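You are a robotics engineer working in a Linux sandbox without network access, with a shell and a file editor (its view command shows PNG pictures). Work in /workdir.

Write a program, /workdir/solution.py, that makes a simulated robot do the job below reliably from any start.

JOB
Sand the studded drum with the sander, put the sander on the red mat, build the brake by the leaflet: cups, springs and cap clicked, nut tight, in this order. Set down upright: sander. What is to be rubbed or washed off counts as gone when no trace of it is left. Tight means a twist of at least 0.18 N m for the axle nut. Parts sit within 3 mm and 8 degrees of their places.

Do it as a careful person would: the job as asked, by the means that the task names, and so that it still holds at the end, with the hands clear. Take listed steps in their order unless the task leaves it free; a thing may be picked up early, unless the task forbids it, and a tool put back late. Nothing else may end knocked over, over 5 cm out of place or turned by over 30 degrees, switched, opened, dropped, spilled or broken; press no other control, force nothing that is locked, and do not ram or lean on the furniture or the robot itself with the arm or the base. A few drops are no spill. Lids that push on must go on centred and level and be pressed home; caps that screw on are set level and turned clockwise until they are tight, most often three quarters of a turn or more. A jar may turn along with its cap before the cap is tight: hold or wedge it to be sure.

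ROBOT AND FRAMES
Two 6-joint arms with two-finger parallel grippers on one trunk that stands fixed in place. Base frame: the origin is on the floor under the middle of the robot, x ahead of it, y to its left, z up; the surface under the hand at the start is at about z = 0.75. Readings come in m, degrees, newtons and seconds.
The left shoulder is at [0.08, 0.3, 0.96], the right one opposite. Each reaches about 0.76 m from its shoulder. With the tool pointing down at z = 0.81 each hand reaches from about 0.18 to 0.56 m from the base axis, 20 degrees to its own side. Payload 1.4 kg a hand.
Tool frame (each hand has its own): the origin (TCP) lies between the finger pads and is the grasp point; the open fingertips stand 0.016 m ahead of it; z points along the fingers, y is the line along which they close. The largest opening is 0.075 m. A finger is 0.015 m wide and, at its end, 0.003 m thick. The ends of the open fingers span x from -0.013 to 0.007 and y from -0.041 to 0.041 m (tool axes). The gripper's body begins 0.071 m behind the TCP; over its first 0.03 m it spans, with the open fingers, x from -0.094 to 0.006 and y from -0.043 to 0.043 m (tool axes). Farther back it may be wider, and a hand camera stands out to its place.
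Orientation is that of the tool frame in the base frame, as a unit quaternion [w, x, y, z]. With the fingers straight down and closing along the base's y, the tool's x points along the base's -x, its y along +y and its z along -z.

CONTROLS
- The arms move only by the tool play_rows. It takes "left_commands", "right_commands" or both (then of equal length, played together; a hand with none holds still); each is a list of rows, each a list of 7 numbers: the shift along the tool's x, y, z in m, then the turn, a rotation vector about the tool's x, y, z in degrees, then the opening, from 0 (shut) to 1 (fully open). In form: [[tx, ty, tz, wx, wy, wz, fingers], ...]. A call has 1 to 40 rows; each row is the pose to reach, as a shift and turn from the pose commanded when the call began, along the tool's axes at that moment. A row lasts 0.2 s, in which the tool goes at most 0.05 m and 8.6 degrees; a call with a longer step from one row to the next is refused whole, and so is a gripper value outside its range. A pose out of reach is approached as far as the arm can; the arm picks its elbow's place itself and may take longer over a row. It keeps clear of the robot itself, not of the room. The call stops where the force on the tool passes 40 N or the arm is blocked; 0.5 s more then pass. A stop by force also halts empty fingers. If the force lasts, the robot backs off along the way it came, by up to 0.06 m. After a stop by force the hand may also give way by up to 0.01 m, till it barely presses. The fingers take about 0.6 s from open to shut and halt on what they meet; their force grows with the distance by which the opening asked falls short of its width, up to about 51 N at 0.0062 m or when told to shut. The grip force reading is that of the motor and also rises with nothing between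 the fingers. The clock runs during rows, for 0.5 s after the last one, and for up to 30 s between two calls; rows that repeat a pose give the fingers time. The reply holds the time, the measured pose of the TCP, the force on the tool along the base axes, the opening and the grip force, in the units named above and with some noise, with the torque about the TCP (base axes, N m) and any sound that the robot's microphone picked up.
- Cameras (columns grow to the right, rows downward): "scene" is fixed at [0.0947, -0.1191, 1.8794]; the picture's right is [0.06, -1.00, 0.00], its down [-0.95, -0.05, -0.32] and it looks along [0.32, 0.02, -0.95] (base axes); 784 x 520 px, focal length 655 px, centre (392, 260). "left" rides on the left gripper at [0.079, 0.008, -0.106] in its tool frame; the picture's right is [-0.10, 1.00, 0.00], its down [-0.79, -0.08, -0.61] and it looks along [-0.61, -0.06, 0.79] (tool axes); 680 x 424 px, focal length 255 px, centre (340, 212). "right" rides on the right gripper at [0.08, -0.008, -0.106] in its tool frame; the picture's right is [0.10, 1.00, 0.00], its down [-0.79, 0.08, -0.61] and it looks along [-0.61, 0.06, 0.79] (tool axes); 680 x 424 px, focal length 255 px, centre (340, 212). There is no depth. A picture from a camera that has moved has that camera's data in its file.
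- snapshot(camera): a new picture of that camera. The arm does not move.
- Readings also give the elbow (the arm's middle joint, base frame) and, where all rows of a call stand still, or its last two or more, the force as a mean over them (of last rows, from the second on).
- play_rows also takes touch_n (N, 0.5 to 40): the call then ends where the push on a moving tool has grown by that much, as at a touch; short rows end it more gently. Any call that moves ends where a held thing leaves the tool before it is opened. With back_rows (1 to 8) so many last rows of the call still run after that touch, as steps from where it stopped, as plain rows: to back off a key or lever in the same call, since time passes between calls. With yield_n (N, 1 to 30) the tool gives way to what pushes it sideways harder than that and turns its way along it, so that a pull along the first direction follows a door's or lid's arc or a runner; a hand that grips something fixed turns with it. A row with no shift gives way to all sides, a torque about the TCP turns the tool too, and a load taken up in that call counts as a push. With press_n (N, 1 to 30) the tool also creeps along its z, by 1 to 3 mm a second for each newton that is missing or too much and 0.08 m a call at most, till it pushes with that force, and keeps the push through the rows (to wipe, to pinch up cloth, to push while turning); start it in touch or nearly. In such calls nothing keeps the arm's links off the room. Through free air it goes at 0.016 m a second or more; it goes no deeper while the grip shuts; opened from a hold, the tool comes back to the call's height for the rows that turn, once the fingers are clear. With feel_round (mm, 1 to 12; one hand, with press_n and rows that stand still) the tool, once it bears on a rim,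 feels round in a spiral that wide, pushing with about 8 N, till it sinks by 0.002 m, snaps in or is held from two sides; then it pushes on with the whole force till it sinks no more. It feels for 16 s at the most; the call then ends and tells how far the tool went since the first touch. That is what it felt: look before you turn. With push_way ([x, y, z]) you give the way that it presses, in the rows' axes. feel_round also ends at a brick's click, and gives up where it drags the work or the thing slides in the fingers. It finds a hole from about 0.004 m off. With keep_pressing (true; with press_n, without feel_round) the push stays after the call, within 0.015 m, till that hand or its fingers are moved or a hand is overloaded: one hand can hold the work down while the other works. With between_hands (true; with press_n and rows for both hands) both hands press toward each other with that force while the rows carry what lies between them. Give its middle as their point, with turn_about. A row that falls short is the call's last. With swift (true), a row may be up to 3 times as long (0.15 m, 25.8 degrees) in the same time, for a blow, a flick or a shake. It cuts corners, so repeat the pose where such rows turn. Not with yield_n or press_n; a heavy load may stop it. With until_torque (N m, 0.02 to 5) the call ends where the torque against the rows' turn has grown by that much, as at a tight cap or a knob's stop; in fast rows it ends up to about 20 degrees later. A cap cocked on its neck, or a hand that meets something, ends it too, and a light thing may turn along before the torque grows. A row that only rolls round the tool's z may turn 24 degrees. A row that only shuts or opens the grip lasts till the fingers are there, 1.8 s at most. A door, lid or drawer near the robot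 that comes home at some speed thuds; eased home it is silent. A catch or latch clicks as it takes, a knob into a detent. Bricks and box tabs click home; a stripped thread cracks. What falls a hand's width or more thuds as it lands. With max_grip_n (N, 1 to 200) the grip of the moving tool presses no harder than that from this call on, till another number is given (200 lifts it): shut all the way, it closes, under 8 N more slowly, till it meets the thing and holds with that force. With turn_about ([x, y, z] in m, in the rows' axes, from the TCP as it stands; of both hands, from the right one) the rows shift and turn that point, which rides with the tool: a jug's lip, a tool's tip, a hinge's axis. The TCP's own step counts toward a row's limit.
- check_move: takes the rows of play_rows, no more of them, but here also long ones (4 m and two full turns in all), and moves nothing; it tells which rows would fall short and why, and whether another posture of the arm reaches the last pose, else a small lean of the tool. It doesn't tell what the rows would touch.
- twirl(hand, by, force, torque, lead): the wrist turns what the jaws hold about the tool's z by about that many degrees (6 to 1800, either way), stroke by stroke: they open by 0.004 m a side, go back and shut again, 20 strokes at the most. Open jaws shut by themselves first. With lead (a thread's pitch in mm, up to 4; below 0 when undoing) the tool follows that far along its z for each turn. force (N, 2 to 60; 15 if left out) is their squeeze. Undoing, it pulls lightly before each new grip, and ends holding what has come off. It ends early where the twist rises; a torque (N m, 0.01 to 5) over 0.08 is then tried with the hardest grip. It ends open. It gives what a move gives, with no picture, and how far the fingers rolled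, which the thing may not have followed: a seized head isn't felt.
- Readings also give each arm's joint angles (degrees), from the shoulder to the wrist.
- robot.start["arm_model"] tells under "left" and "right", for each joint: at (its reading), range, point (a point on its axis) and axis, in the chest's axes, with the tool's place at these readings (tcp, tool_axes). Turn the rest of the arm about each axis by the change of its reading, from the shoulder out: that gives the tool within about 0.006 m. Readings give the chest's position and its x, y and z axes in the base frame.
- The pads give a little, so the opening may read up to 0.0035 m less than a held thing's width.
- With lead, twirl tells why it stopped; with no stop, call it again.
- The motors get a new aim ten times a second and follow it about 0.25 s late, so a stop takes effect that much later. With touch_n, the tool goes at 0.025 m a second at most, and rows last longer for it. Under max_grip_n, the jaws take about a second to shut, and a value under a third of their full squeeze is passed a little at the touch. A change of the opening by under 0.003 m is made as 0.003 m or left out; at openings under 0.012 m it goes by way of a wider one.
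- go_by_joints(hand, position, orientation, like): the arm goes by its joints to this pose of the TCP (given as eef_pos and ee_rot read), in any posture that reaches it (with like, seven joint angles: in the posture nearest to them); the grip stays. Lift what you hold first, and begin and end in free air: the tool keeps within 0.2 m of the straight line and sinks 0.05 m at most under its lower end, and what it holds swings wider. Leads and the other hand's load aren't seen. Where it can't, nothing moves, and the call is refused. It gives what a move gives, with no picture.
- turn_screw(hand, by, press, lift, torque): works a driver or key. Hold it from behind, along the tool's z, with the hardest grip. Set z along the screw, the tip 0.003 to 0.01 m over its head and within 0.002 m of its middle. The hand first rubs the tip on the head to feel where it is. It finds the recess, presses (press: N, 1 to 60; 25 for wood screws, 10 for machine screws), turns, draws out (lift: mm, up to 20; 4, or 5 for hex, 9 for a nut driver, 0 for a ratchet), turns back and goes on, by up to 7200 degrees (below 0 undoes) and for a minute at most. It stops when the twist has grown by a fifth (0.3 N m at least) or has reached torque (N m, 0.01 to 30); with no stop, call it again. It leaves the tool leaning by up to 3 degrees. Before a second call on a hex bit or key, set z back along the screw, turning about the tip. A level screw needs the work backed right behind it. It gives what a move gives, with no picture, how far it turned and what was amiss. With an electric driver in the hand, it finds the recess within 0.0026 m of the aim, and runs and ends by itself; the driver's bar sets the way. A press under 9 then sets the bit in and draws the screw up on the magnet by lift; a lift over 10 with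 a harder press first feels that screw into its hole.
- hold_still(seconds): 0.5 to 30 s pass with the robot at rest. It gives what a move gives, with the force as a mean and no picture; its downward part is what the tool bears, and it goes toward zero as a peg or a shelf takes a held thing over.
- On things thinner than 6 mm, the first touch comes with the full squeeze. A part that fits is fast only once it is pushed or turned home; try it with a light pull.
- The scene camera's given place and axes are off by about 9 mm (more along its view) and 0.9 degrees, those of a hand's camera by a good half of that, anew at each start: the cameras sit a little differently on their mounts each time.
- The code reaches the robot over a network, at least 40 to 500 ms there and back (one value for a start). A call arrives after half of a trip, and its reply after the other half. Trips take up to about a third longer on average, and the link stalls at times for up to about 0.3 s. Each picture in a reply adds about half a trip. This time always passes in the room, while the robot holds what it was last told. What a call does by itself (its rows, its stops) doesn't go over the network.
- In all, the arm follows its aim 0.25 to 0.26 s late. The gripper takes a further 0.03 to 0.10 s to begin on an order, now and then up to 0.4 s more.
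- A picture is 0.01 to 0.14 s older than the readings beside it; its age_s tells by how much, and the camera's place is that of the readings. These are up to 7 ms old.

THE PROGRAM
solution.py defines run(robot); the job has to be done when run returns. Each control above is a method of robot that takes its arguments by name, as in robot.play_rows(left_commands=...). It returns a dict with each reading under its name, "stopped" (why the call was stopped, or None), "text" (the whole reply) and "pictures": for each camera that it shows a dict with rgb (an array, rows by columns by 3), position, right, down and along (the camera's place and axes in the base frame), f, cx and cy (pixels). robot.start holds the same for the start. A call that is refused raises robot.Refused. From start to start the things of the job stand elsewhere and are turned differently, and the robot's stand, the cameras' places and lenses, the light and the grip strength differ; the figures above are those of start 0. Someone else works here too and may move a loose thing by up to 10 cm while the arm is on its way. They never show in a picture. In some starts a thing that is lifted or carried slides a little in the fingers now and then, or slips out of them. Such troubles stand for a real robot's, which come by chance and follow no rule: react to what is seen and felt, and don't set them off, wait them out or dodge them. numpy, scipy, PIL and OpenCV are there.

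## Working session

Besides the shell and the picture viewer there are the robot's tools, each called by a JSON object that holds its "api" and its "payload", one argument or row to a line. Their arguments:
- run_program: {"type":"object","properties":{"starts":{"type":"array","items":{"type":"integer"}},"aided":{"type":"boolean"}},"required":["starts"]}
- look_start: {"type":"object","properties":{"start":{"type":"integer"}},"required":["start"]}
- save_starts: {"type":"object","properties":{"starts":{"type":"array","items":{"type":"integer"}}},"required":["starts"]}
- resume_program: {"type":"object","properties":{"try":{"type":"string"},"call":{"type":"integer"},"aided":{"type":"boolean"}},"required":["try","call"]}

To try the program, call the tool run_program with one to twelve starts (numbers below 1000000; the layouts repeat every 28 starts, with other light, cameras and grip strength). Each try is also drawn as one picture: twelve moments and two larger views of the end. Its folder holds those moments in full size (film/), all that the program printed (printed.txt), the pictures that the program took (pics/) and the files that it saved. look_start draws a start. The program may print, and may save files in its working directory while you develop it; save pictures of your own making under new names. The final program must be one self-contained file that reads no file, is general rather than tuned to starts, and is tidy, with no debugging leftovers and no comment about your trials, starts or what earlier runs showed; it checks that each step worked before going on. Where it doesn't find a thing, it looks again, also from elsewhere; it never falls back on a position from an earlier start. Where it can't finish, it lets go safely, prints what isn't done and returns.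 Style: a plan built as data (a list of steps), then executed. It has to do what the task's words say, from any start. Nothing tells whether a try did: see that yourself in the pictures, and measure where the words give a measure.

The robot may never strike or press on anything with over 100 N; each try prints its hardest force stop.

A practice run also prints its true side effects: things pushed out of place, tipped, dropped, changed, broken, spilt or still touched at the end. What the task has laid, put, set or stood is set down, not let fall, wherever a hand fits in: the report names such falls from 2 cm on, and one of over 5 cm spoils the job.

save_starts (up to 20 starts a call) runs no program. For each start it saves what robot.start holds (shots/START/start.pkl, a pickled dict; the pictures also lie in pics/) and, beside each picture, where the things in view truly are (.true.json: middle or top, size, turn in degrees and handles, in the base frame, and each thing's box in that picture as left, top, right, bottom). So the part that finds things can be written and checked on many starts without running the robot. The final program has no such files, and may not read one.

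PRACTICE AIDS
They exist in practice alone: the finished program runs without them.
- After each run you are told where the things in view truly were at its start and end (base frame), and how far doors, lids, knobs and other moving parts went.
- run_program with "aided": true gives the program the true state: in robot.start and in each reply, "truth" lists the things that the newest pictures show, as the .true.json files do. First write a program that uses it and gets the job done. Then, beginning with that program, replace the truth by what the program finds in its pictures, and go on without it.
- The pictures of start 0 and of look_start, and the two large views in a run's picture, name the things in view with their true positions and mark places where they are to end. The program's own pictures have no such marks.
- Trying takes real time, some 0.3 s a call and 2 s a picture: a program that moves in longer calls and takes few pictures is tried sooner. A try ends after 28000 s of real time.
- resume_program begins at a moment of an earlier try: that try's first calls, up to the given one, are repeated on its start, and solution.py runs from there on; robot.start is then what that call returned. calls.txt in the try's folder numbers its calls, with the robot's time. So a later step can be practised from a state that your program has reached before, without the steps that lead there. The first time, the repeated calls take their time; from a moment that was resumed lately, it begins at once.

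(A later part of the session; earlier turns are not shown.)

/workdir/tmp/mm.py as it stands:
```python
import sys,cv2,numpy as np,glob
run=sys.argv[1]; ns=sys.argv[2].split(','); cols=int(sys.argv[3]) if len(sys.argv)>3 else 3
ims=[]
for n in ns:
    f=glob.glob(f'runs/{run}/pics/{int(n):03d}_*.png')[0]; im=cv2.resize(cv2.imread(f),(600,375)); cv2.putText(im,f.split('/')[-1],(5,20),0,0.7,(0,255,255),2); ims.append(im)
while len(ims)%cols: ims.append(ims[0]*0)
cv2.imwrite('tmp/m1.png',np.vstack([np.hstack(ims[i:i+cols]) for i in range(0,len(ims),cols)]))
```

View /workdir/tmp/m1.png

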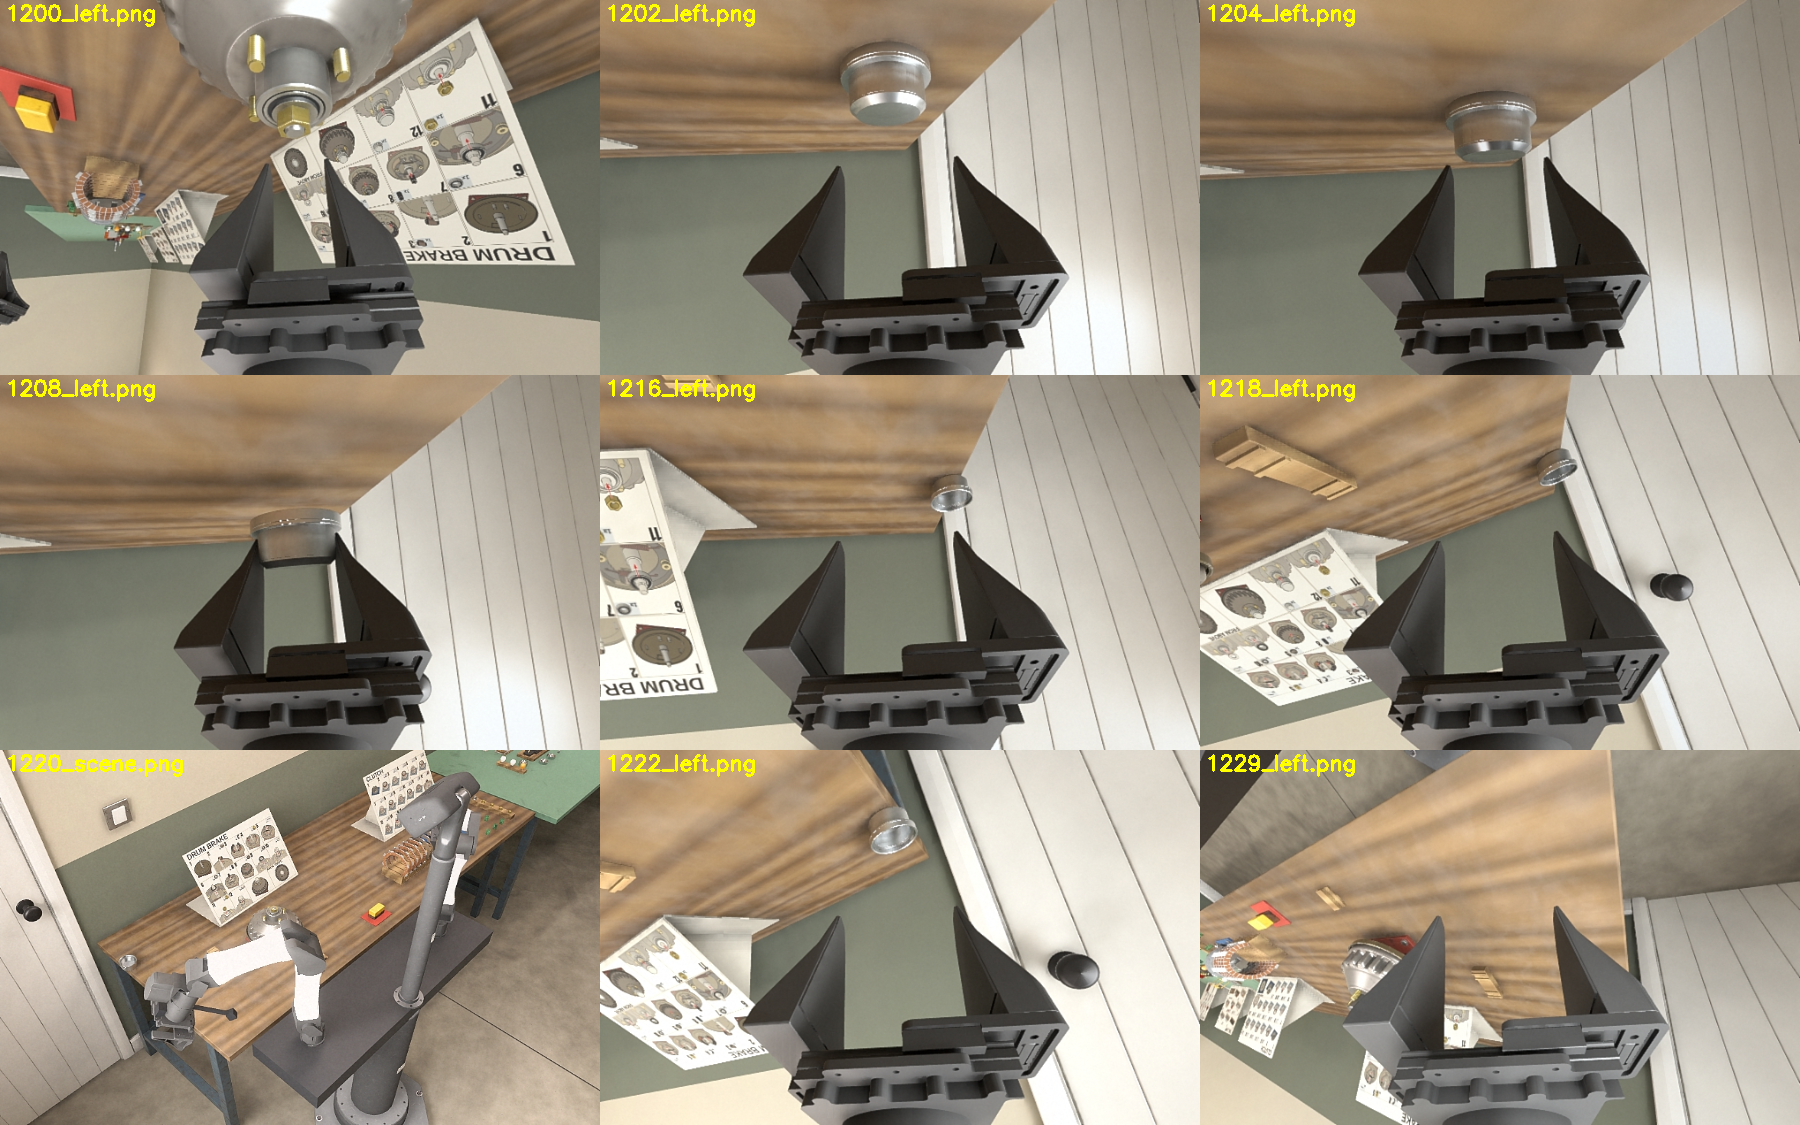

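```bash
cd /workdir; sed -n '1135,1162p' runs/094_start207/calls.txt | cut -c1-200; cat runs/094_start207/pics/1208_left.json; cat src/i_kinds.py
```

```text
1135 1875.0 s play_rows
1136 1877.3 s play_rows
1137 1879.5 s play_rows
1138 1880.4 s play_rows
1139 1881.4 s play_rows
1140 1882.7 s play_rows
1141 1882.9 s snapshot
1142 1890.4 s play_rows
1143 1890.6 s snapshot
1144 1891.9 s play_rows
1145 1892.1 s snapshot
1146 1893.7 s play_rows
1147 1895.2 s play_rows
1148 1896.5 s play_rows
1149 1896.6 s snapshot
1150 1899.9 s play_rows
1151 1900.8 s play_rows
1152 1901.8 s play_rows
1153 1902.7 s play_rows
1154 1903.6 s go_by_joints
1155 1905.6 s play_rows
1156 1905.8 s snapshot
1157 1908.6 s play_rows
1158 1908.7 s snapshot
1159 1913.6 s play_rows
1160 1913.7 s snapshot
1161 1919.5 s play_rows
1162 1919.7 s snapshot
{"position": [0.5543, 0.3701, 0.8189], "right": [-0.1466, 0.9818, 0.1213], "down": [0.1406, -0.1008, 0.985], "along": [0.9791, 0.1614, -0.1233], "f": 255.0, "cx": 340.0, "cy": 212.0, "age_s": 0.029}# ---------------------------------------------------------------------------------------------
# Kinds of things, and the ways to take hold of them.
# ---------------------------------------------------------------------------------------------


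@dataclass(eq=False)
class Grasp:
    pose: np.ndarray    # of the tool, in the thing's frame
    width: float
    cost: float = 0.0
    last: float = 0.0   # the further cost of fitting the thing with this grasp
    above: float = 0.0  # how far above its seat the thing has to be let go
    roll: float = 0.0   # how far the jaws roll the thing about its x as they shut


@functools.cache
def pinch(floor, pitch, depth=11.0):
    """The tool at a pitch, gripping the z axis `depth` ahead of the TCP, with the fingertips down to floor."""
    pose = ry(180 - pitch) @ shift(z=-depth)
    return shift(z=floor - apply(pose, FINGER_CORNERS)[:, 2].min()) @ pose


def touch(height, pitch, opening=0.0):
    """The tool at a pitch, with the lower edge of its fingertips at a height on the z axis."""
    return Grasp(shift(z=height) @ ry(180 - pitch) @ shift(*-TIP_EDGE), opening, (pitch / 30) ** 2)


TIP_EDGE = np.array([4.6, 0.0, 16.7])
PITCHES = (0, 10, 20, 28, 35, 42, 48, 54, 61, 66)
ALL_PITCHES = (-42, -30, -15, *PITCHES)   # what lies close to the robot is taken with the fingers pointing back


def upright_grasps(width, floor, depth=11.0, cost=0.0, **costs):
    return [Grasp(pinch(floor, pitch, depth), width, cost + (pitch < 0), **costs) for pitch in ALL_PITCHES]


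def spins(count):
    return rz(np.arange(count) * 360 / count)


# Paints: the mix of the logarithms of red, green and blue that is about 1 higher on a thing than on the bench.
PAINTS = {"olive": (-10.8, 24.7, -14.8), "white": (0.5, 0.6, 0.9), "grey": (-3.0, 0, 3.0), "shiny": (-0.9, 0.5, 1.9),
          "black": (-1.7, -0.3, 1.1), "dark": (-0.9, -0.4, 0.1), "red": (1.9, -3.8, 1.9), "yellow": (-2.2, 4.4, -2.2),
          "brass": (-5.5, 11, -5.5), "tan": (2.5, 1.5, 0), "rust": (3.0, 0, -2.0), "copper": (4.5, -14, 9.5)}


@dataclass(eq=False)
class Kind:
    name: str
    shape: Shape
    paint: str
    turns: np.ndarray   # under which it looks the same
    grasps: list = ()
    spare: float = 12.0  # how much wider than itself the jaws come down on it
    weight: float = 0.0
    touches: list = ()   # of the fingertips, to press it home
    tugs: list = ()      # pinches that are good only to draw it along
    reach: float = np.inf   # farther from a shoulder, the arm is too unsteady to lift it, and draws it nearer first
    lies: list = (np.eye(4),)   # the poses in which it rests
    faint: int = 1              # how hard it is to tell by its paint
    nearby: list = (np.eye(4),)   # the steps from a place that its paint shows, at which its edges are tried
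    waist: float = np.inf       # beyond this, along its x, it is dark

    def points(self):
        size = np.ptp(self.shape.faces)
        return cloud(self.shape.faces, 1.6 if size < 150 else 2.2 if size < 300 else 8)

    def middle(self):
        return (self.points.min(0) + self.points.max(0)) / 2


def shoe_grasps(face):
    """Across the rim and lining; face: -1 for the shoe that lies turned over."""
    return [Grasp(rz(face * angle) @ shift(y=-69.8 * face) @ rz(way) @ pinch(3.6, pitch), 6.0, abs(angle) / 80 + (pitch < 0))
            for angle in (-26, -13, 13, 26) for way in (0, 180) for pitch in ALL_PITCHES[:-2]]


def spring_grasps():
    """The coil has six flats; a grip on two of them cannot roll."""
    rolls = {30: 0.0, 90: 0.0, 150: 0.0, 120: 1.5, 50: 1.0, 72: 1.0, 108: 1.0, 15: 1.5, 0: 1.5}
    return [Grasp(shift(x) @ rx(roll) @ pinch(floor, pitch, 13), 9.6, abs(x) / 60 + (3 + floor) / 3 + rolls[abs(roll)],
                  0.0 if abs(roll) == 30 else np.inf)
            for roll in {sign * roll for roll in rolls for sign in (1, -1)}
            for x, floor in ((0, -3), (0, -1.5), (-12, -3), (-12, -1.5), (-20, -3), (-20, -1.5), (-25, -3), (0, 0))
            for pitch in PITCHES[1:-2]]


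SPRING_TUGS = [Grasp(shift(x) @ rx(roll) @ rz(skew) @ pinch(-4, pitch, 14), width + abs(skew) * slope, abs(skew) / 60 + abs(x) / 30)
               for x, width, slope in ((0, 22, 0.5), (-14, 22, 0.5), (-32, 20, 0.3), (-39, 20, 0.15))
               for roll in (72, -72, 120, -120, 180) for skew in range(-50, 51, 10) for pitch in (20, 35, 42, 46, 50)]
SPRING_RAKES = [Grasp(shift(-33) @ rx(roll) @ rz(side * skew) @ shift(14) @ pinch(-4.3, pitch, 14), 0, 1.5 + abs(skew - 90) / 60)
                for roll in (72, -72, 120, -120, 180) for side in (1, -1) for skew in range(60, 121, 10) for pitch in (35, 42, 46, 50)]
CYLINDER_TUGS = [Grasp(shift(-15, 0, BARREL_HEIGHT) @ rx(tilt) @ rz(skew) @ ry(180 - pitch) @ shift(z=-13), 16 + abs(skew) / 4,
                       abs(tilt) / 60 + abs(skew) / 30)
                 for tilt in range(-60, 61, 10) for skew in (0, -10, 10, -20, 20) for pitch in range(6, 87, 8)]


PLATE = Kind("plate", PLATE_SHAPE, "olive", spins(1))
LEAFLET = Kind("leaflet", LEAFLET_SHAPE, "white", spins(1), nearby=[shift(x, y) for x in (-25, 0, 25, 50) for y in (-25, 0, 25)])
RACK = Kind("rack", RACK_SHAPE, "tan", spins(2))
STAND = Kind("stand", STAND_SHAPE, "tan", spins(2))
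MAT = Kind("red mat", MAT_SHAPE, "red", spins(2))
SANDER = Kind("sander", SANDER_SHAPE, "yellow", spins(2),
              [Grasp(rz(90) @ pinch(18, pitch, 6), 57.0, last=abs(pitch - 30) / 15) for pitch in PITCHES]
              + upright_grasps(28, 18, 6, last=2.5))
CYLINDER = Kind("wheel cylinder", CYLINDER_SHAPE, "copper", spins(2),
                [Grasp(shift(x, 0, BARREL_HEIGHT) @ rx(tilt) @ pinch(-4 if tilt else -7, pitch, 9), 21.7,
                       abs(tilt) / 60 + abs(x) / 6 + (pitch < 0), (abs(tilt) > 15) / 2 if abs(tilt) < 30 and not x else np.inf,
                       roll=tilt * abs(tilt) / 62)
                 for x in (0, -12) for tilt in (0, -12, 12, -22, 22, -35, 35) for pitch in ALL_PITCHES],
                tugs=CYLINDER_TUGS, waist=13.2, faint=2)
RIGHT_SHOE = Kind("right shoe", SHOE_SHAPE, "black", spins(1), shoe_grasps(1), lies=[shift(z=14)])
LEFT_SHOE = Kind("left shoe", SHOE_SHAPE.placed(rx(180)), "black", spins(1), shoe_grasps(-1), lies=[shift(z=14)])
SHOES = (RIGHT_SHOE, LEFT_SHOE)
CUP = Kind("cup", CUP_SHAPE, "brass", spins(24),
           [grasp for floor in (2.5, 5) for grasp in upright_grasps(17, floor, cost=floor / 10)]
           + upright_grasps(17, 8, 13, cost=1.0, last=2.0, above=5.5),
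           touches=[touch(12, pitch) for pitch in PITCHES[1:]])
SPRING = Kind("spring", SPRING_SHAPE, "red", spins(2), spring_grasps(), 7.0, lies=[shift(z=5.2) @ rx(72), shift(z=16.2)],
              tugs=SPRING_TUGS + SPRING_RAKES, reach=612.0,
              touches=[replace(straddle, pose=rx(roll) @ rz(skew) @ straddle.pose, cost=straddle.cost + abs(skew) / 30 + abs(roll) / 15)
                       for skew in (0, -15, 15, -30, 30) for roll in (0, -8, 8, -18, 18, -28, 28) for pitch in PITCHES[1:]
                       for straddle in [touch(3.5, pitch, 6.0 / np.cos(np.radians(skew)))]])
BEARING = Kind("bearing", BEARING_SHAPE, "grey", spins(24),
               upright_grasps(42, 2.5) + upright_grasps(42, 7, 13, cost=0.5, above=7.0)
               + [Grasp(shift(y=wall) @ pinch(7, pitch, 14), 13.5, 4.0, np.inf) for wall in (14.2, -14.2) for pitch in PITCHES[:7]],
               touches=[touch(12, pitch, 29) for pitch in PITCHES])
SPACER = Kind("spacer", SPACER_SHAPE, "dark", spins(24), upright_grasps(26.7, 20, 6))
DRUM = Kind("drum", DRUM_SHAPE, "grey rust", spins(4), 
            [Grasp(rz(skew) @ grasp.pose, grasp.width, abs(skew) / 30)
             for skew in (0, -12, 12) for grasp in upright_grasps(HUB_WIDTH, 73, 5)],
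            faint=2, nearby=rz(np.arange(0, 90, 18)))
WASHER = Kind("washer", WASHER_SHAPE, "grey shiny", spins(24), 
              upright_grasps(32, -1.5, 13, above=4.0) + upright_grasps(32, 0, 13, cost=0.5, above=2.5)
              + upright_grasps(32, -1.5, 13, cost=1.0, above=7.0), 8.0,
              lies=[np.eye(4), shift(z=12)])
NUT = Kind("nut", NUT_SHAPE, "brass", spins(6), upright_grasps(21.8, 2.5))
CAP = Kind("cap", CAP_SHAPE, "grey shiny", spins(24), upright_grasps(49.7, 10, 8), touches=[touch(30, pitch) for pitch in PITCHES[1:]],
           tugs=[Grasp(shift(x) @ pinch(floor, pitch, 14), 50, abs(x) / 7 + floor / 20)
                 for x in (0, -4, -8, -11, -14) for floor, pitch in ((11, 50), (11, 52), (11, 54), (14, 56), (16, 57), (18, 58))],
           reach=700.0)



def tipped(kind, roll, width, floor, turns=1, aside=0.0):
    """The kind of a thing that has fallen over about its x. It is taken along that axis, or across it where room is short."""
    shape = kind.shape.placed(rx(roll))
    low, high = shape.faces.min((0, 1)), shape.faces.max((0, 1))
    grasps = [replace(grasp, pose=shift(y=aside) @ rz(way) @ grasp.pose) for way in (90, -90) for grasp in upright_grasps(width, floor)]
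    grasps += [replace(grasp, pose=rz(way) @ grasp.pose) for way in (0, 180) for grasp in upright_grasps(high[1] - low[1], floor, cost=0.5)]
    nearby = [rz(way) @ shift(y=y) for way in (0, 180) for y in (-9, 0, 9)] if turns == 1 else kind.nearby
    return Kind(kind.name, shape.placed(shift(0, -(low[1] + high[1]) / 2, -low[2])), kind.paint, spins(turns), grasps,
                faint=kind.faint, nearby=nearby, waist=kind.waist)


TIPPED = (tipped(CUP, 90, 17, 2.5, 2), tipped(NUT, 90, 25, 4, 2), tipped(SPACER, 90, 26.7, 6, 2), tipped(CYLINDER, 94.5, 37.9, 4),
          tipped(SANDER, 93, 60, 8, aside=10), tipped(SANDER, 180, 60, 10, 2))
```

```bash
cd /workdir; cat src/j_cell.py; cat src/f_parts.py
```

```text
# ---------------------------------------------------------------------------------------------
# The cell: both hands and all known things; looking and travelling.
# ---------------------------------------------------------------------------------------------

# What belongs to the work station, in the plate's frame: two fixtures, and the neighbouring job with its leaflet.
FIXTURES = {RACK: shift(70, 200), STAND: shift(-180, -35)}
KEEP_OUT = np.concatenate([cloud(prism(box(*plan), 0, height, GREY).faces, 8) for plan, height in
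                          (((-150, 40, -900, -540), 145), ((80, 260, -1000, -725), 280))])
ROUND_SPINDLE = cloud(prism(ring(25), DECK, SPINDLE_TOP + 20, GREY).faces, 6)   # kept clear of till a hand is measured
LOOSE_IN_HAND = np.array([0.5, 0.15, 0.5, 1.0, 1.2, 0.7])
SLID_IN_HAND = np.array([3.0, 0.3, 3.0, 2.0, 8.0, 2.0])
SLIPS = np.array([(0, 0, drop, 0, swing, 0) for drop, swing in ((0, -8), (0, 8), (0, -16), (0, 16), (-3, 0), (3, 0), (-6, 0), (6, 0))])
NUDGED = np.array([8.0, 8.0, 0.0, 0.0, 0.0, 6.0])


def unroll(spring, picture, eye, pose, hiders):
    """A coil looks the same however it is rolled: rolls a spring to where its hooks show, and tells whether it did."""
    rolls = np.arange(-180, 180, 6)
    hooks = apply(pose @ rx(rolls), HOOK_LINE)
    points = apply(inv(eye), hooks.reshape(-1, 3))
    possible = (hooks[..., 2].min(1) > -4) & (np.abs(rolls) <= (66 if spring.holder else 180))
    redness = np.log(picture.smooth + 8) @ np.float32(PAINTS["red"])
    on, beside = (picture.sample(picture.project(points[:, None] + np.c_[ring(radius), np.zeros(16)]), redness)
                  for radius in (1.1, 4.5))
    ridges = (np.percentile(on, 85, axis=1) - np.percentile(beside, 65, axis=1)) * 2
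    shown = (picture.shows(points) & ~hidden(points, apply(inv(eye), hiders))
             & ~hidden(3 * points, apply(inv(eye) @ pose, SPRING_COIL.faces)))
    scores = np.where(shown, ridges.clip(0, 1) - 0.3, 0).reshape(len(rolls), -1).sum(1)
    scores = ndimage.uniform_filter1d(scores, 3, mode="wrap") * possible
    if scores.max() > 1 and abs(rolls[scores.argmax()]) > 20: LOG("roll", rolls[scores.argmax()], float(scores.max()), float(scores[np.abs(rolls) < 20].max()), TT(spring))
    if scores.max() < max(scores[np.abs(rolls) < 20].max(), 0.9) + 1.3:
        return False
    spring.base = spring.base @ rx(rolls[scores.argmax()])
    return True


class Watcher:
    """The fixed camera over the bench."""

    side, held, sights, fingers = "scene", None, [], NO_FACES

    def __init__(self, robot, belief):
        self.robot, self.belief, self.told = robot, belief, Picture(robot.start["pictures"]["scene"]).told
        belief.reset("scene", [6.0, 6.0, 10.0, 0.7, 0.7, 0.7])

    def camera(self, x):
        return self.belief.stepped(x, "scene", self.told, self.told)

    @property
    def eye(self):
        return self.camera(self.belief.mean)[0]

    def snapshot(self):
        return Picture(self.robot.snapshot(camera="scene")["pictures"]["scene"])


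class Cell:
    def __init__(self, robot):
        self.robot, self.belief = robot, Belief()
        self.watcher = Watcher(robot, self.belief)
        self.hands = [Hand(robot, self.belief, side) for side in SIDES]
        self.things, self.plate = [], None
        self.fitted, self.clicked = {}, set()   # the thing in each seat; the things that have clicked home
        self.lost, self.setbacks = set(), 0     # the things that have to be found again; the failed tries at this step

    def add(self, kind, pose, sigma):
        self.things.append(Thing(self.belief, kind, pose, sigma))
        return self.things[-1]

    def the(self, kind):
        return next(thing for thing in self.things if thing.kind is kind)

    @property
    def marks(self):
        """What shows where the brake is."""
        return [thing for thing in self.things if thing.kind is DRUM and thing.holder is self.plate] or [self.plate]

    def other(self, hand):
        return self.hands[1 - self.hands.index(hand)]

    def room(self, hand, without=()):
        points = [apply(thing.pose, thing.kind.points) for thing in self.things
                  if thing not in without and not isinstance(thing.holder, Hand)]
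        if self.other(hand).stays:
            points.append(self.other(hand).points)
        points.append(apply(self.plate.pose, KEEP_OUT) if self.plate else np.zeros((1, 3)))
        if self.plate and not hand.measured:
            points.append(apply(self.plate.pose, ROUND_SPINDLE))
        held = hand.held
        load = apply(inv(hand.pose) @ held.pose, held.kind.points[::len(held.kind.points) // 250 + 1]) if held else np.zeros((0, 3))
        return Room(hand, np.concatenate(points), load)

    def travel(self, hand, goal, jaws=None):
        """Goes to a pose by a free way."""
        if not self.other(hand).parked and not self.other(hand).stays:
            self.park(self.other(hand))
        self.move(hand, goal, jaws)

    def move(self, hand, goal, jaws=None):
        opening = hand.opening if jaws is None else max(jaws, hand.opening)
        way = self.room(hand).way(hand.pose, goal, opening)
        if way is None:
            hand.shunned.append(goal)
            raise NoWay(f"no free way for the {hand.side} hand")
        joints = [hand.joints_for(pose) for pose in way]
        hand.parked = False
        trouble = hand.follow(joints + joints[-1:], jaws)
        LOG("moved", hand.side[0], len(joints), np.abs(hand.joints - joints[-1]).max(), np.linalg.norm((hand.pose - goal)[:3, 3]))
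        if trouble or np.abs(hand.joints - joints[-1]).max() > 6:
            raise Failed(f"the {hand.side} hand was held up on its way")

    def back_off(self, hand, distance):
        hand.go(self.room(hand).clear_of(hand.pose, distance), 12)
        hand.sync()

    def park(self, hand):
        s = SIDES[hand.side]
        self.move(hand, tool_pose([260, s * 580, 220], s * 55, 28))
        hand.parked = True

    def park_all(self):
        for hand in self.hands:
            if not hand.parked:
                self.park(hand)

    def hiders(self, camera):
        """What of the robot may hide things from a camera."""
        return np.concatenate([hand.body if hand is camera else hand.solid for hand in self.hands])

    def follow_slip(self, hand, picture, hiders):
        """A held thing may have slid or swung in the fingers; if so, it starts afresh from where its edges fit best."""
        belief, thing = self.belief, hand.held
        block, sights = belief.blocks[thing], [thing.sight, *hand.sights]
        thing.loosen(LOOSE_IN_HAND)
        unmoved, cov = belief.fit(picture, hand.camera, sights, hiders, 0, SPREADS[1:]), belief.cov.copy()
        if unmoved.scores[0] > 0.75 or unmoved.counts[0] < 15:
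            return
        thing.loosen(SLID_IN_HAND)
        fits = [belief.fit(picture, hand.camera, sights, hiders, 0, SPREADS[2:], step @ np.eye(len(cov))[block])
                for step in [-belief.mean[block], *SLIPS]]

        def evidence(fit):
            return (fit.scores[0] - 0.5) * min(fit.counts[0] / unmoved.counts[0], 1)

        best, belief.cov = max(fits, key=lambda fit: evidence(fit) - fit.surprise / 60), cov
        LOG("slip?", thing.kind.name, f"{evidence(unmoved) + 0.5:.2f} {evidence(best) + 0.5:.2f}", unmoved.mean[block], best.mean[block])
        if evidence(best) > evidence(unmoved) + 0.08:
            belief.reset(thing, 2 * LOOSE_IN_HAND, best.mean[block])

    def look(self, hand, things, reach=0, picture=None, least=0.42, spreads=SPREADS, heights=()):
        """Takes a picture and sharpens the belief by it; tells whether the things were where they are thought to be.

        heights: the last of the things is also tried at these, over the place that it was put at.
        """
        picture, eye = picture or hand.snapshot(), inv(hand.eye)
        near = [thing for thing in self.things if thing not in things
                and picture.shows(apply(eye @ thing.pose, thing.kind.points[::40])).any()]
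        hiders = np.concatenate([self.hiders(hand)] + [apply(thing.pose, thing.kind.shape.faces) for thing in near])
        if hand.held in things:
            spreads = spreads[things == [hand.held]:]
            self.follow_slip(hand, picture, np.concatenate([hiders] + [apply(thing.pose, thing.kind.shape.faces)
                                                                      for thing in things if thing is not hand.held]))

        def fitted(things, reach, limit=8):
            sights = [thing.sight for thing in things] + hand.sights
            lift = np.eye(len(self.belief.mean))[self.belief.blocks[things[-1]]][2]
            fit = max((self.belief.fit(picture, hand.camera, sights, hiders, reach, spreads, lead * lift)
                       for lead in (0, *(heights - lift @ self.belief.mean))),
                      key=lambda fit: fit.scores[len(things) - 1] - fit.surprise / 60)
            if any(unroll(thing, picture, hand.camera(fit.mean)[0], thing.frame(fit.mean)[0], np.r_[hiders, hand.fingers])
                   for thing in things if thing.kind is SPRING):
                fit = self.belief.fit(picture, hand.camera, sights, hiders, reach, spreads)
            good = fit.surprise < limit and all(score > least - (thing is self.plate) * len(self.fitted) / 100 or count < 15
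                                                for score, count, thing in zip(fit.scores, fit.counts, things))
            DEBUG(self, hand, picture, things, fit, good)
            return fit, good

        fit, good = fitted(things, reach, 8 if all(thing.holder or thing is self.plate for thing in things) else 5)
        for loose in things:
            if not good and loose is not self.plate and loose.holder in (None, hand):
                loose.loosen(SLID_IN_HAND if loose.holder else NUDGED)
                fit, good = fitted(sorted(things, key=lambda thing: thing is not loose), max(reach, 16))
        if good:
            self.belief.accept(fit)
        return good


# ---------------------------------------------------------------------------------------------
# The things of the job. The plate's x points from the anchor pins to the cylinder's pocket.
# ---------------------------------------------------------------------------------------------

DECK, COLLAR_TOP, SHOULDER_TOP, SPINDLE_TOP = 45.3, 70.5, 137.9, 156.4
ANCHOR, HOLD_DOWN, SPRING_HOLE, POCKET = (-55.2, 16.1), (0.1, 56.45), (37.0, 43.3), 56.0
ANCHOR_TOP, HOLD_DOWN_TOP, SHOE_WEB, DRUM_FOOT = 66.4, 68.7, 59.3, 42.7

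SPINDLE = lathe([(0, DECK, 0), (14, DECK, 1), (14, COLLAR_TOP, 1), (9.93, COLLAR_TOP, 0), (9.93, SHOULDER_TOP - 1, 1),
                 (8.93, SHOULDER_TOP, 1), (6.6, SHOULDER_TOP, 0), (6.6, SPINDLE_TOP - 1.5, 1), (5.1, SPINDLE_TOP, 1),
                 (0, SPINDLE_TOP, 0)], GREY)
PLATE_SHAPE = joined(
    lathe([(0, 36.3, 0), (100.45, 36.3, 1), (100.45, 45.3, 1), (97.55, 45.3, 3), (97.55, 38.2, 0), (71.8, 38.2, 0),
           (71.8, DECK, 0), (0, DECK, 0)], OLIVE, 96, 3),
    SPINDLE,
    *(pin(4.92, DECK, ANCHOR_TOP, 2, GREY).placed(shift(ANCHOR[0], s * ANCHOR[1])) for s in (1, -1)),
    *(pin(2.24, DECK, HOLD_DOWN_TOP, 1, GREY).placed(shift(HOLD_DOWN[0], s * HOLD_DOWN[1])) for s in (1, -1)),
    unmatched(prism(box(-75, 75, -75, 75), 0, 11, RED)))

BARREL_HEIGHT = 16.0
CYLINDER_BOOT = lathe([(0, 13.1, 0), (9.45, 13.1, 0), (9.45, 16.55, 1), (6.95, 18.95, 1), (0, 18.95, 0)], BLACK)
CYLINDER_SHAPE = joined(
    joined(lathe([(0, -13.1, 0), (9.8, -13.1, 2), (10.85, -12.1, 1), (10.85, 12.1, 1), (9.8, 13.1, 2), (0, 13.1, 0)], STEEL),
           CYLINDER_BOOT, CYLINDER_BOOT.placed(rx(180))).placed(shift(z=BARREL_HEIGHT) @ ry(90)),
    prism(box(-11.75, 11.75, -9.6, 9.6), 0, 10.1, STEEL, marks=(1, 2)))

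# The right shoe about the plate's axis, with z = 0 in the middle of its web; the left one is the same turned over.
SHOE_SHAPE = joined(
    prism(np.r_[arc(66, 207.3, 333.7, 24), [(64.1, -20.3), (48.5, -20.3)], arc(45.3, 324.5, 215, 16),
                arc(10.4, 23.4, 203.9, 5, (-55, -15.7))], -1.4, 1.4, BLACK, [ring(5.37, 20, (-55, -15.7))], (1, 1), 1.5),
    prism(np.r_[arc(68.5, 207.3, 333.7, 24), arc(66, 333.7, 207.3, 24)], -14, 14, BLACK, marks=(1, 1)),
    prism(np.r_[arc(71.9, 211.8, 329.5, 24), arc(68.5, 329.5, 211.8, 24)], -13.5, 13.5, CREAM, marks=(1, 3))
).placed(shift(-0.07, -0.88) @ rz(-0.49))

CUP_SHAPE = lathe([(2.75, 0, 0), (8.5, 0, 4), (8.5, 1.8, 1), (6.3, 1.8, 0), (6.3, 10.2, 0), (8.5, 10.2, 0), (8.5, 12, 3),
                   (2.75, 12, 3), (2.75, 0, 0)], BRASS, 48, 1.5)

# The spring about its coil's middle, hooks down.
SPRING_HOOK = rod((24, 0, 0.2), (42.6, 0, -5.05), 1.3, RED) + rod((42.6, 0, -5.05), (43.3, 0, -13), 1.3, RED)
SPRING_COIL = lathe([(0, -24, 0), (5.1, -24, 1), (5.1, 24, 1), (0, 24, 0)], RED).placed(ry(90))
SPRING_SHAPE = joined(SPRING_COIL, SPRING_HOOK, SPRING_HOOK.placed(rz(180)))
HOOK_LINE = np.array([(s * 43, 0, z) for s in (1, -1) for z in np.linspace(-5.5, -12, 5)])

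BEARING_SHAPE = lathe([(10.1, 0, 0), (21, 0, 4), (21, 12, 3), (18.45, 12, 3), (18.45, 11.4, 0), (13.15, 11.4, 0),
                       (13.15, 12, 3), (10.1, 12, 3), (10.1, 0, 0)], STEEL)
SPACER_SHAPE = lathe([(10.3, 0, 0), (13.35, 0, 1), (13.35, 44, 2), (10.3, 44, 3), (10.3, 0, 0)], BLACK)
WASHER_SHAPE = lathe([(7.4, 0, 0), (16, 0, 4), (16, 3, 3), (7.4, 3, 3), (7.4, 0, 0)], STEEL)
NUT_SHAPE = prism(ring(12.6, 6), 0, 12, BRASS, [ring(7.2, 24)], (1, 3), 1.5)
CAP_SHAPE = lathe([(0, 0, 0), (29.5, 0, 4), (29.5, 7.3, 3), (24.85, 7.3, 0), (24.85, 25.4, 3), (20.5, 30, 1), (0, 30, 0)], STEEL)

CONE = np.array([(74.85, 45.1), (48.5, 66.8)])
DRUM_TOP, HUB_WIDTH = 68.8, 54.2
STUD, STUD_WIDTH, STUD_ANGLES = 38.0, 9.7, (45, 135, 225, 315)
DRUM_SHAPE = joined(
    unmatched(lathe([(0, 0, 0), (94, 0, 0), (94, 12, 0), (89, 44, 0), (*CONE[0], 0), (*CONE[1], 0), (0, 60, 0)], STEEL)),
    lathe([(*CONE[1], 0), (46.5, DRUM_TOP, 0), (HUB_WIDTH / 2, DRUM_TOP, 0), (HUB_WIDTH / 2, 95.2, 2), (21, 95.2, 2), (21, 84.2, 0),
           (14.7, 84.2, 2), (14.7, 60, 0), (0, 60, 0)], STEEL),
    *(pin(STUD_WIDTH / 2, DRUM_TOP, 87.4, 1.5, GOLD).placed(rz(angle) @ shift(STUD)) for angle in STUD_ANGLES))

SANDER_SHAPE = (prism(box(-30, 30, -16, 16), 0, 15.1, BLACK, marks=(1, 1))
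                + prism(box(-28.5, 28.5, -14, 14), 15.1, 36, YELLOW, marks=(2, 1)))
MAT_SHAPE = prism(box(-48, 48, -36, 36), 0, 5, RED, marks=(1, 1), spacing=3)

RACK_SHAPE = joined(prism(box(-45, 45, -16, 16), 0, 10.7, CREAM),
                    *(prism(box(x - 2, x + 2, -16, 16), 10.7, 14, CREAM, marks=(0, 2)) for x in (-38, -22, 22, 38)))
STAND_SHAPE = lathe([(0, 0, 0), (30, 0, 0), (30, 3, 0), (11, 3, 0), (11, 12, 0), (0, 12, 0)], CREAM)
LEAFLET_SHAPE = (prism([(-96, 0), (-94, 0), (55, 265), (53, 265)], -210, 210, WHITE, marks=(1, 1), spacing=6)
                 + unmatched(prism([(-90, 0), (96, 0), (45, 170)], -205, 205, WHITE))).placed(rx(90))
```

```bash
cd /workdir; cat runs/094_start203/printed.txt; ls runs/094_start203/pics/*.png | sort -V | xargs -n1 basename | awk -F_ '$1>=400 && $1<=520' | tr '\n' ' '; python tmp/mm.py 094_start203 $(ls runs/094_start203/pics/*.png | sort -V | xargs -n1 basename | awk -F_ '$1>=432 && $1<=500 {print $1+0}' | head -16 | paste -sd,) 4
```

```text
click the far spring in: the spring is not where it should be
click the far spring in: the spring is not where it should be
click the far spring in: the spring was out of reach and has been drawn nearer
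click the far spring in: the spring is nowhere to be seen
Not done: click the far spring in; click the near spring in; slide the inner bearing down the spindle; slide the spacer down the spindle; lower the drum over the shoes; press the outer bearing into the hub; lay the washer on; set the nut on the spindle; tighten the nut; click the cap on
408_left.png 410_left.png 412_left.png 423_left.png 425_left.png 427_scene.png 429_left.png 431_left.png 435_left.png 437_left.png 439_left.png 448_left.png 452_right.png 454_right.png 461_right.png 469_left.png 471_left.png 474_scene.png 476_left.png 478_left.png 493_left.png 495_left.png 497_scene.png 499_left.png 501_left.png 503_scene.png 505_left.png 507_left.png 509_left.png 511_left.png 513_left.png 515_left.png 517_left.png 520_right.png 
```

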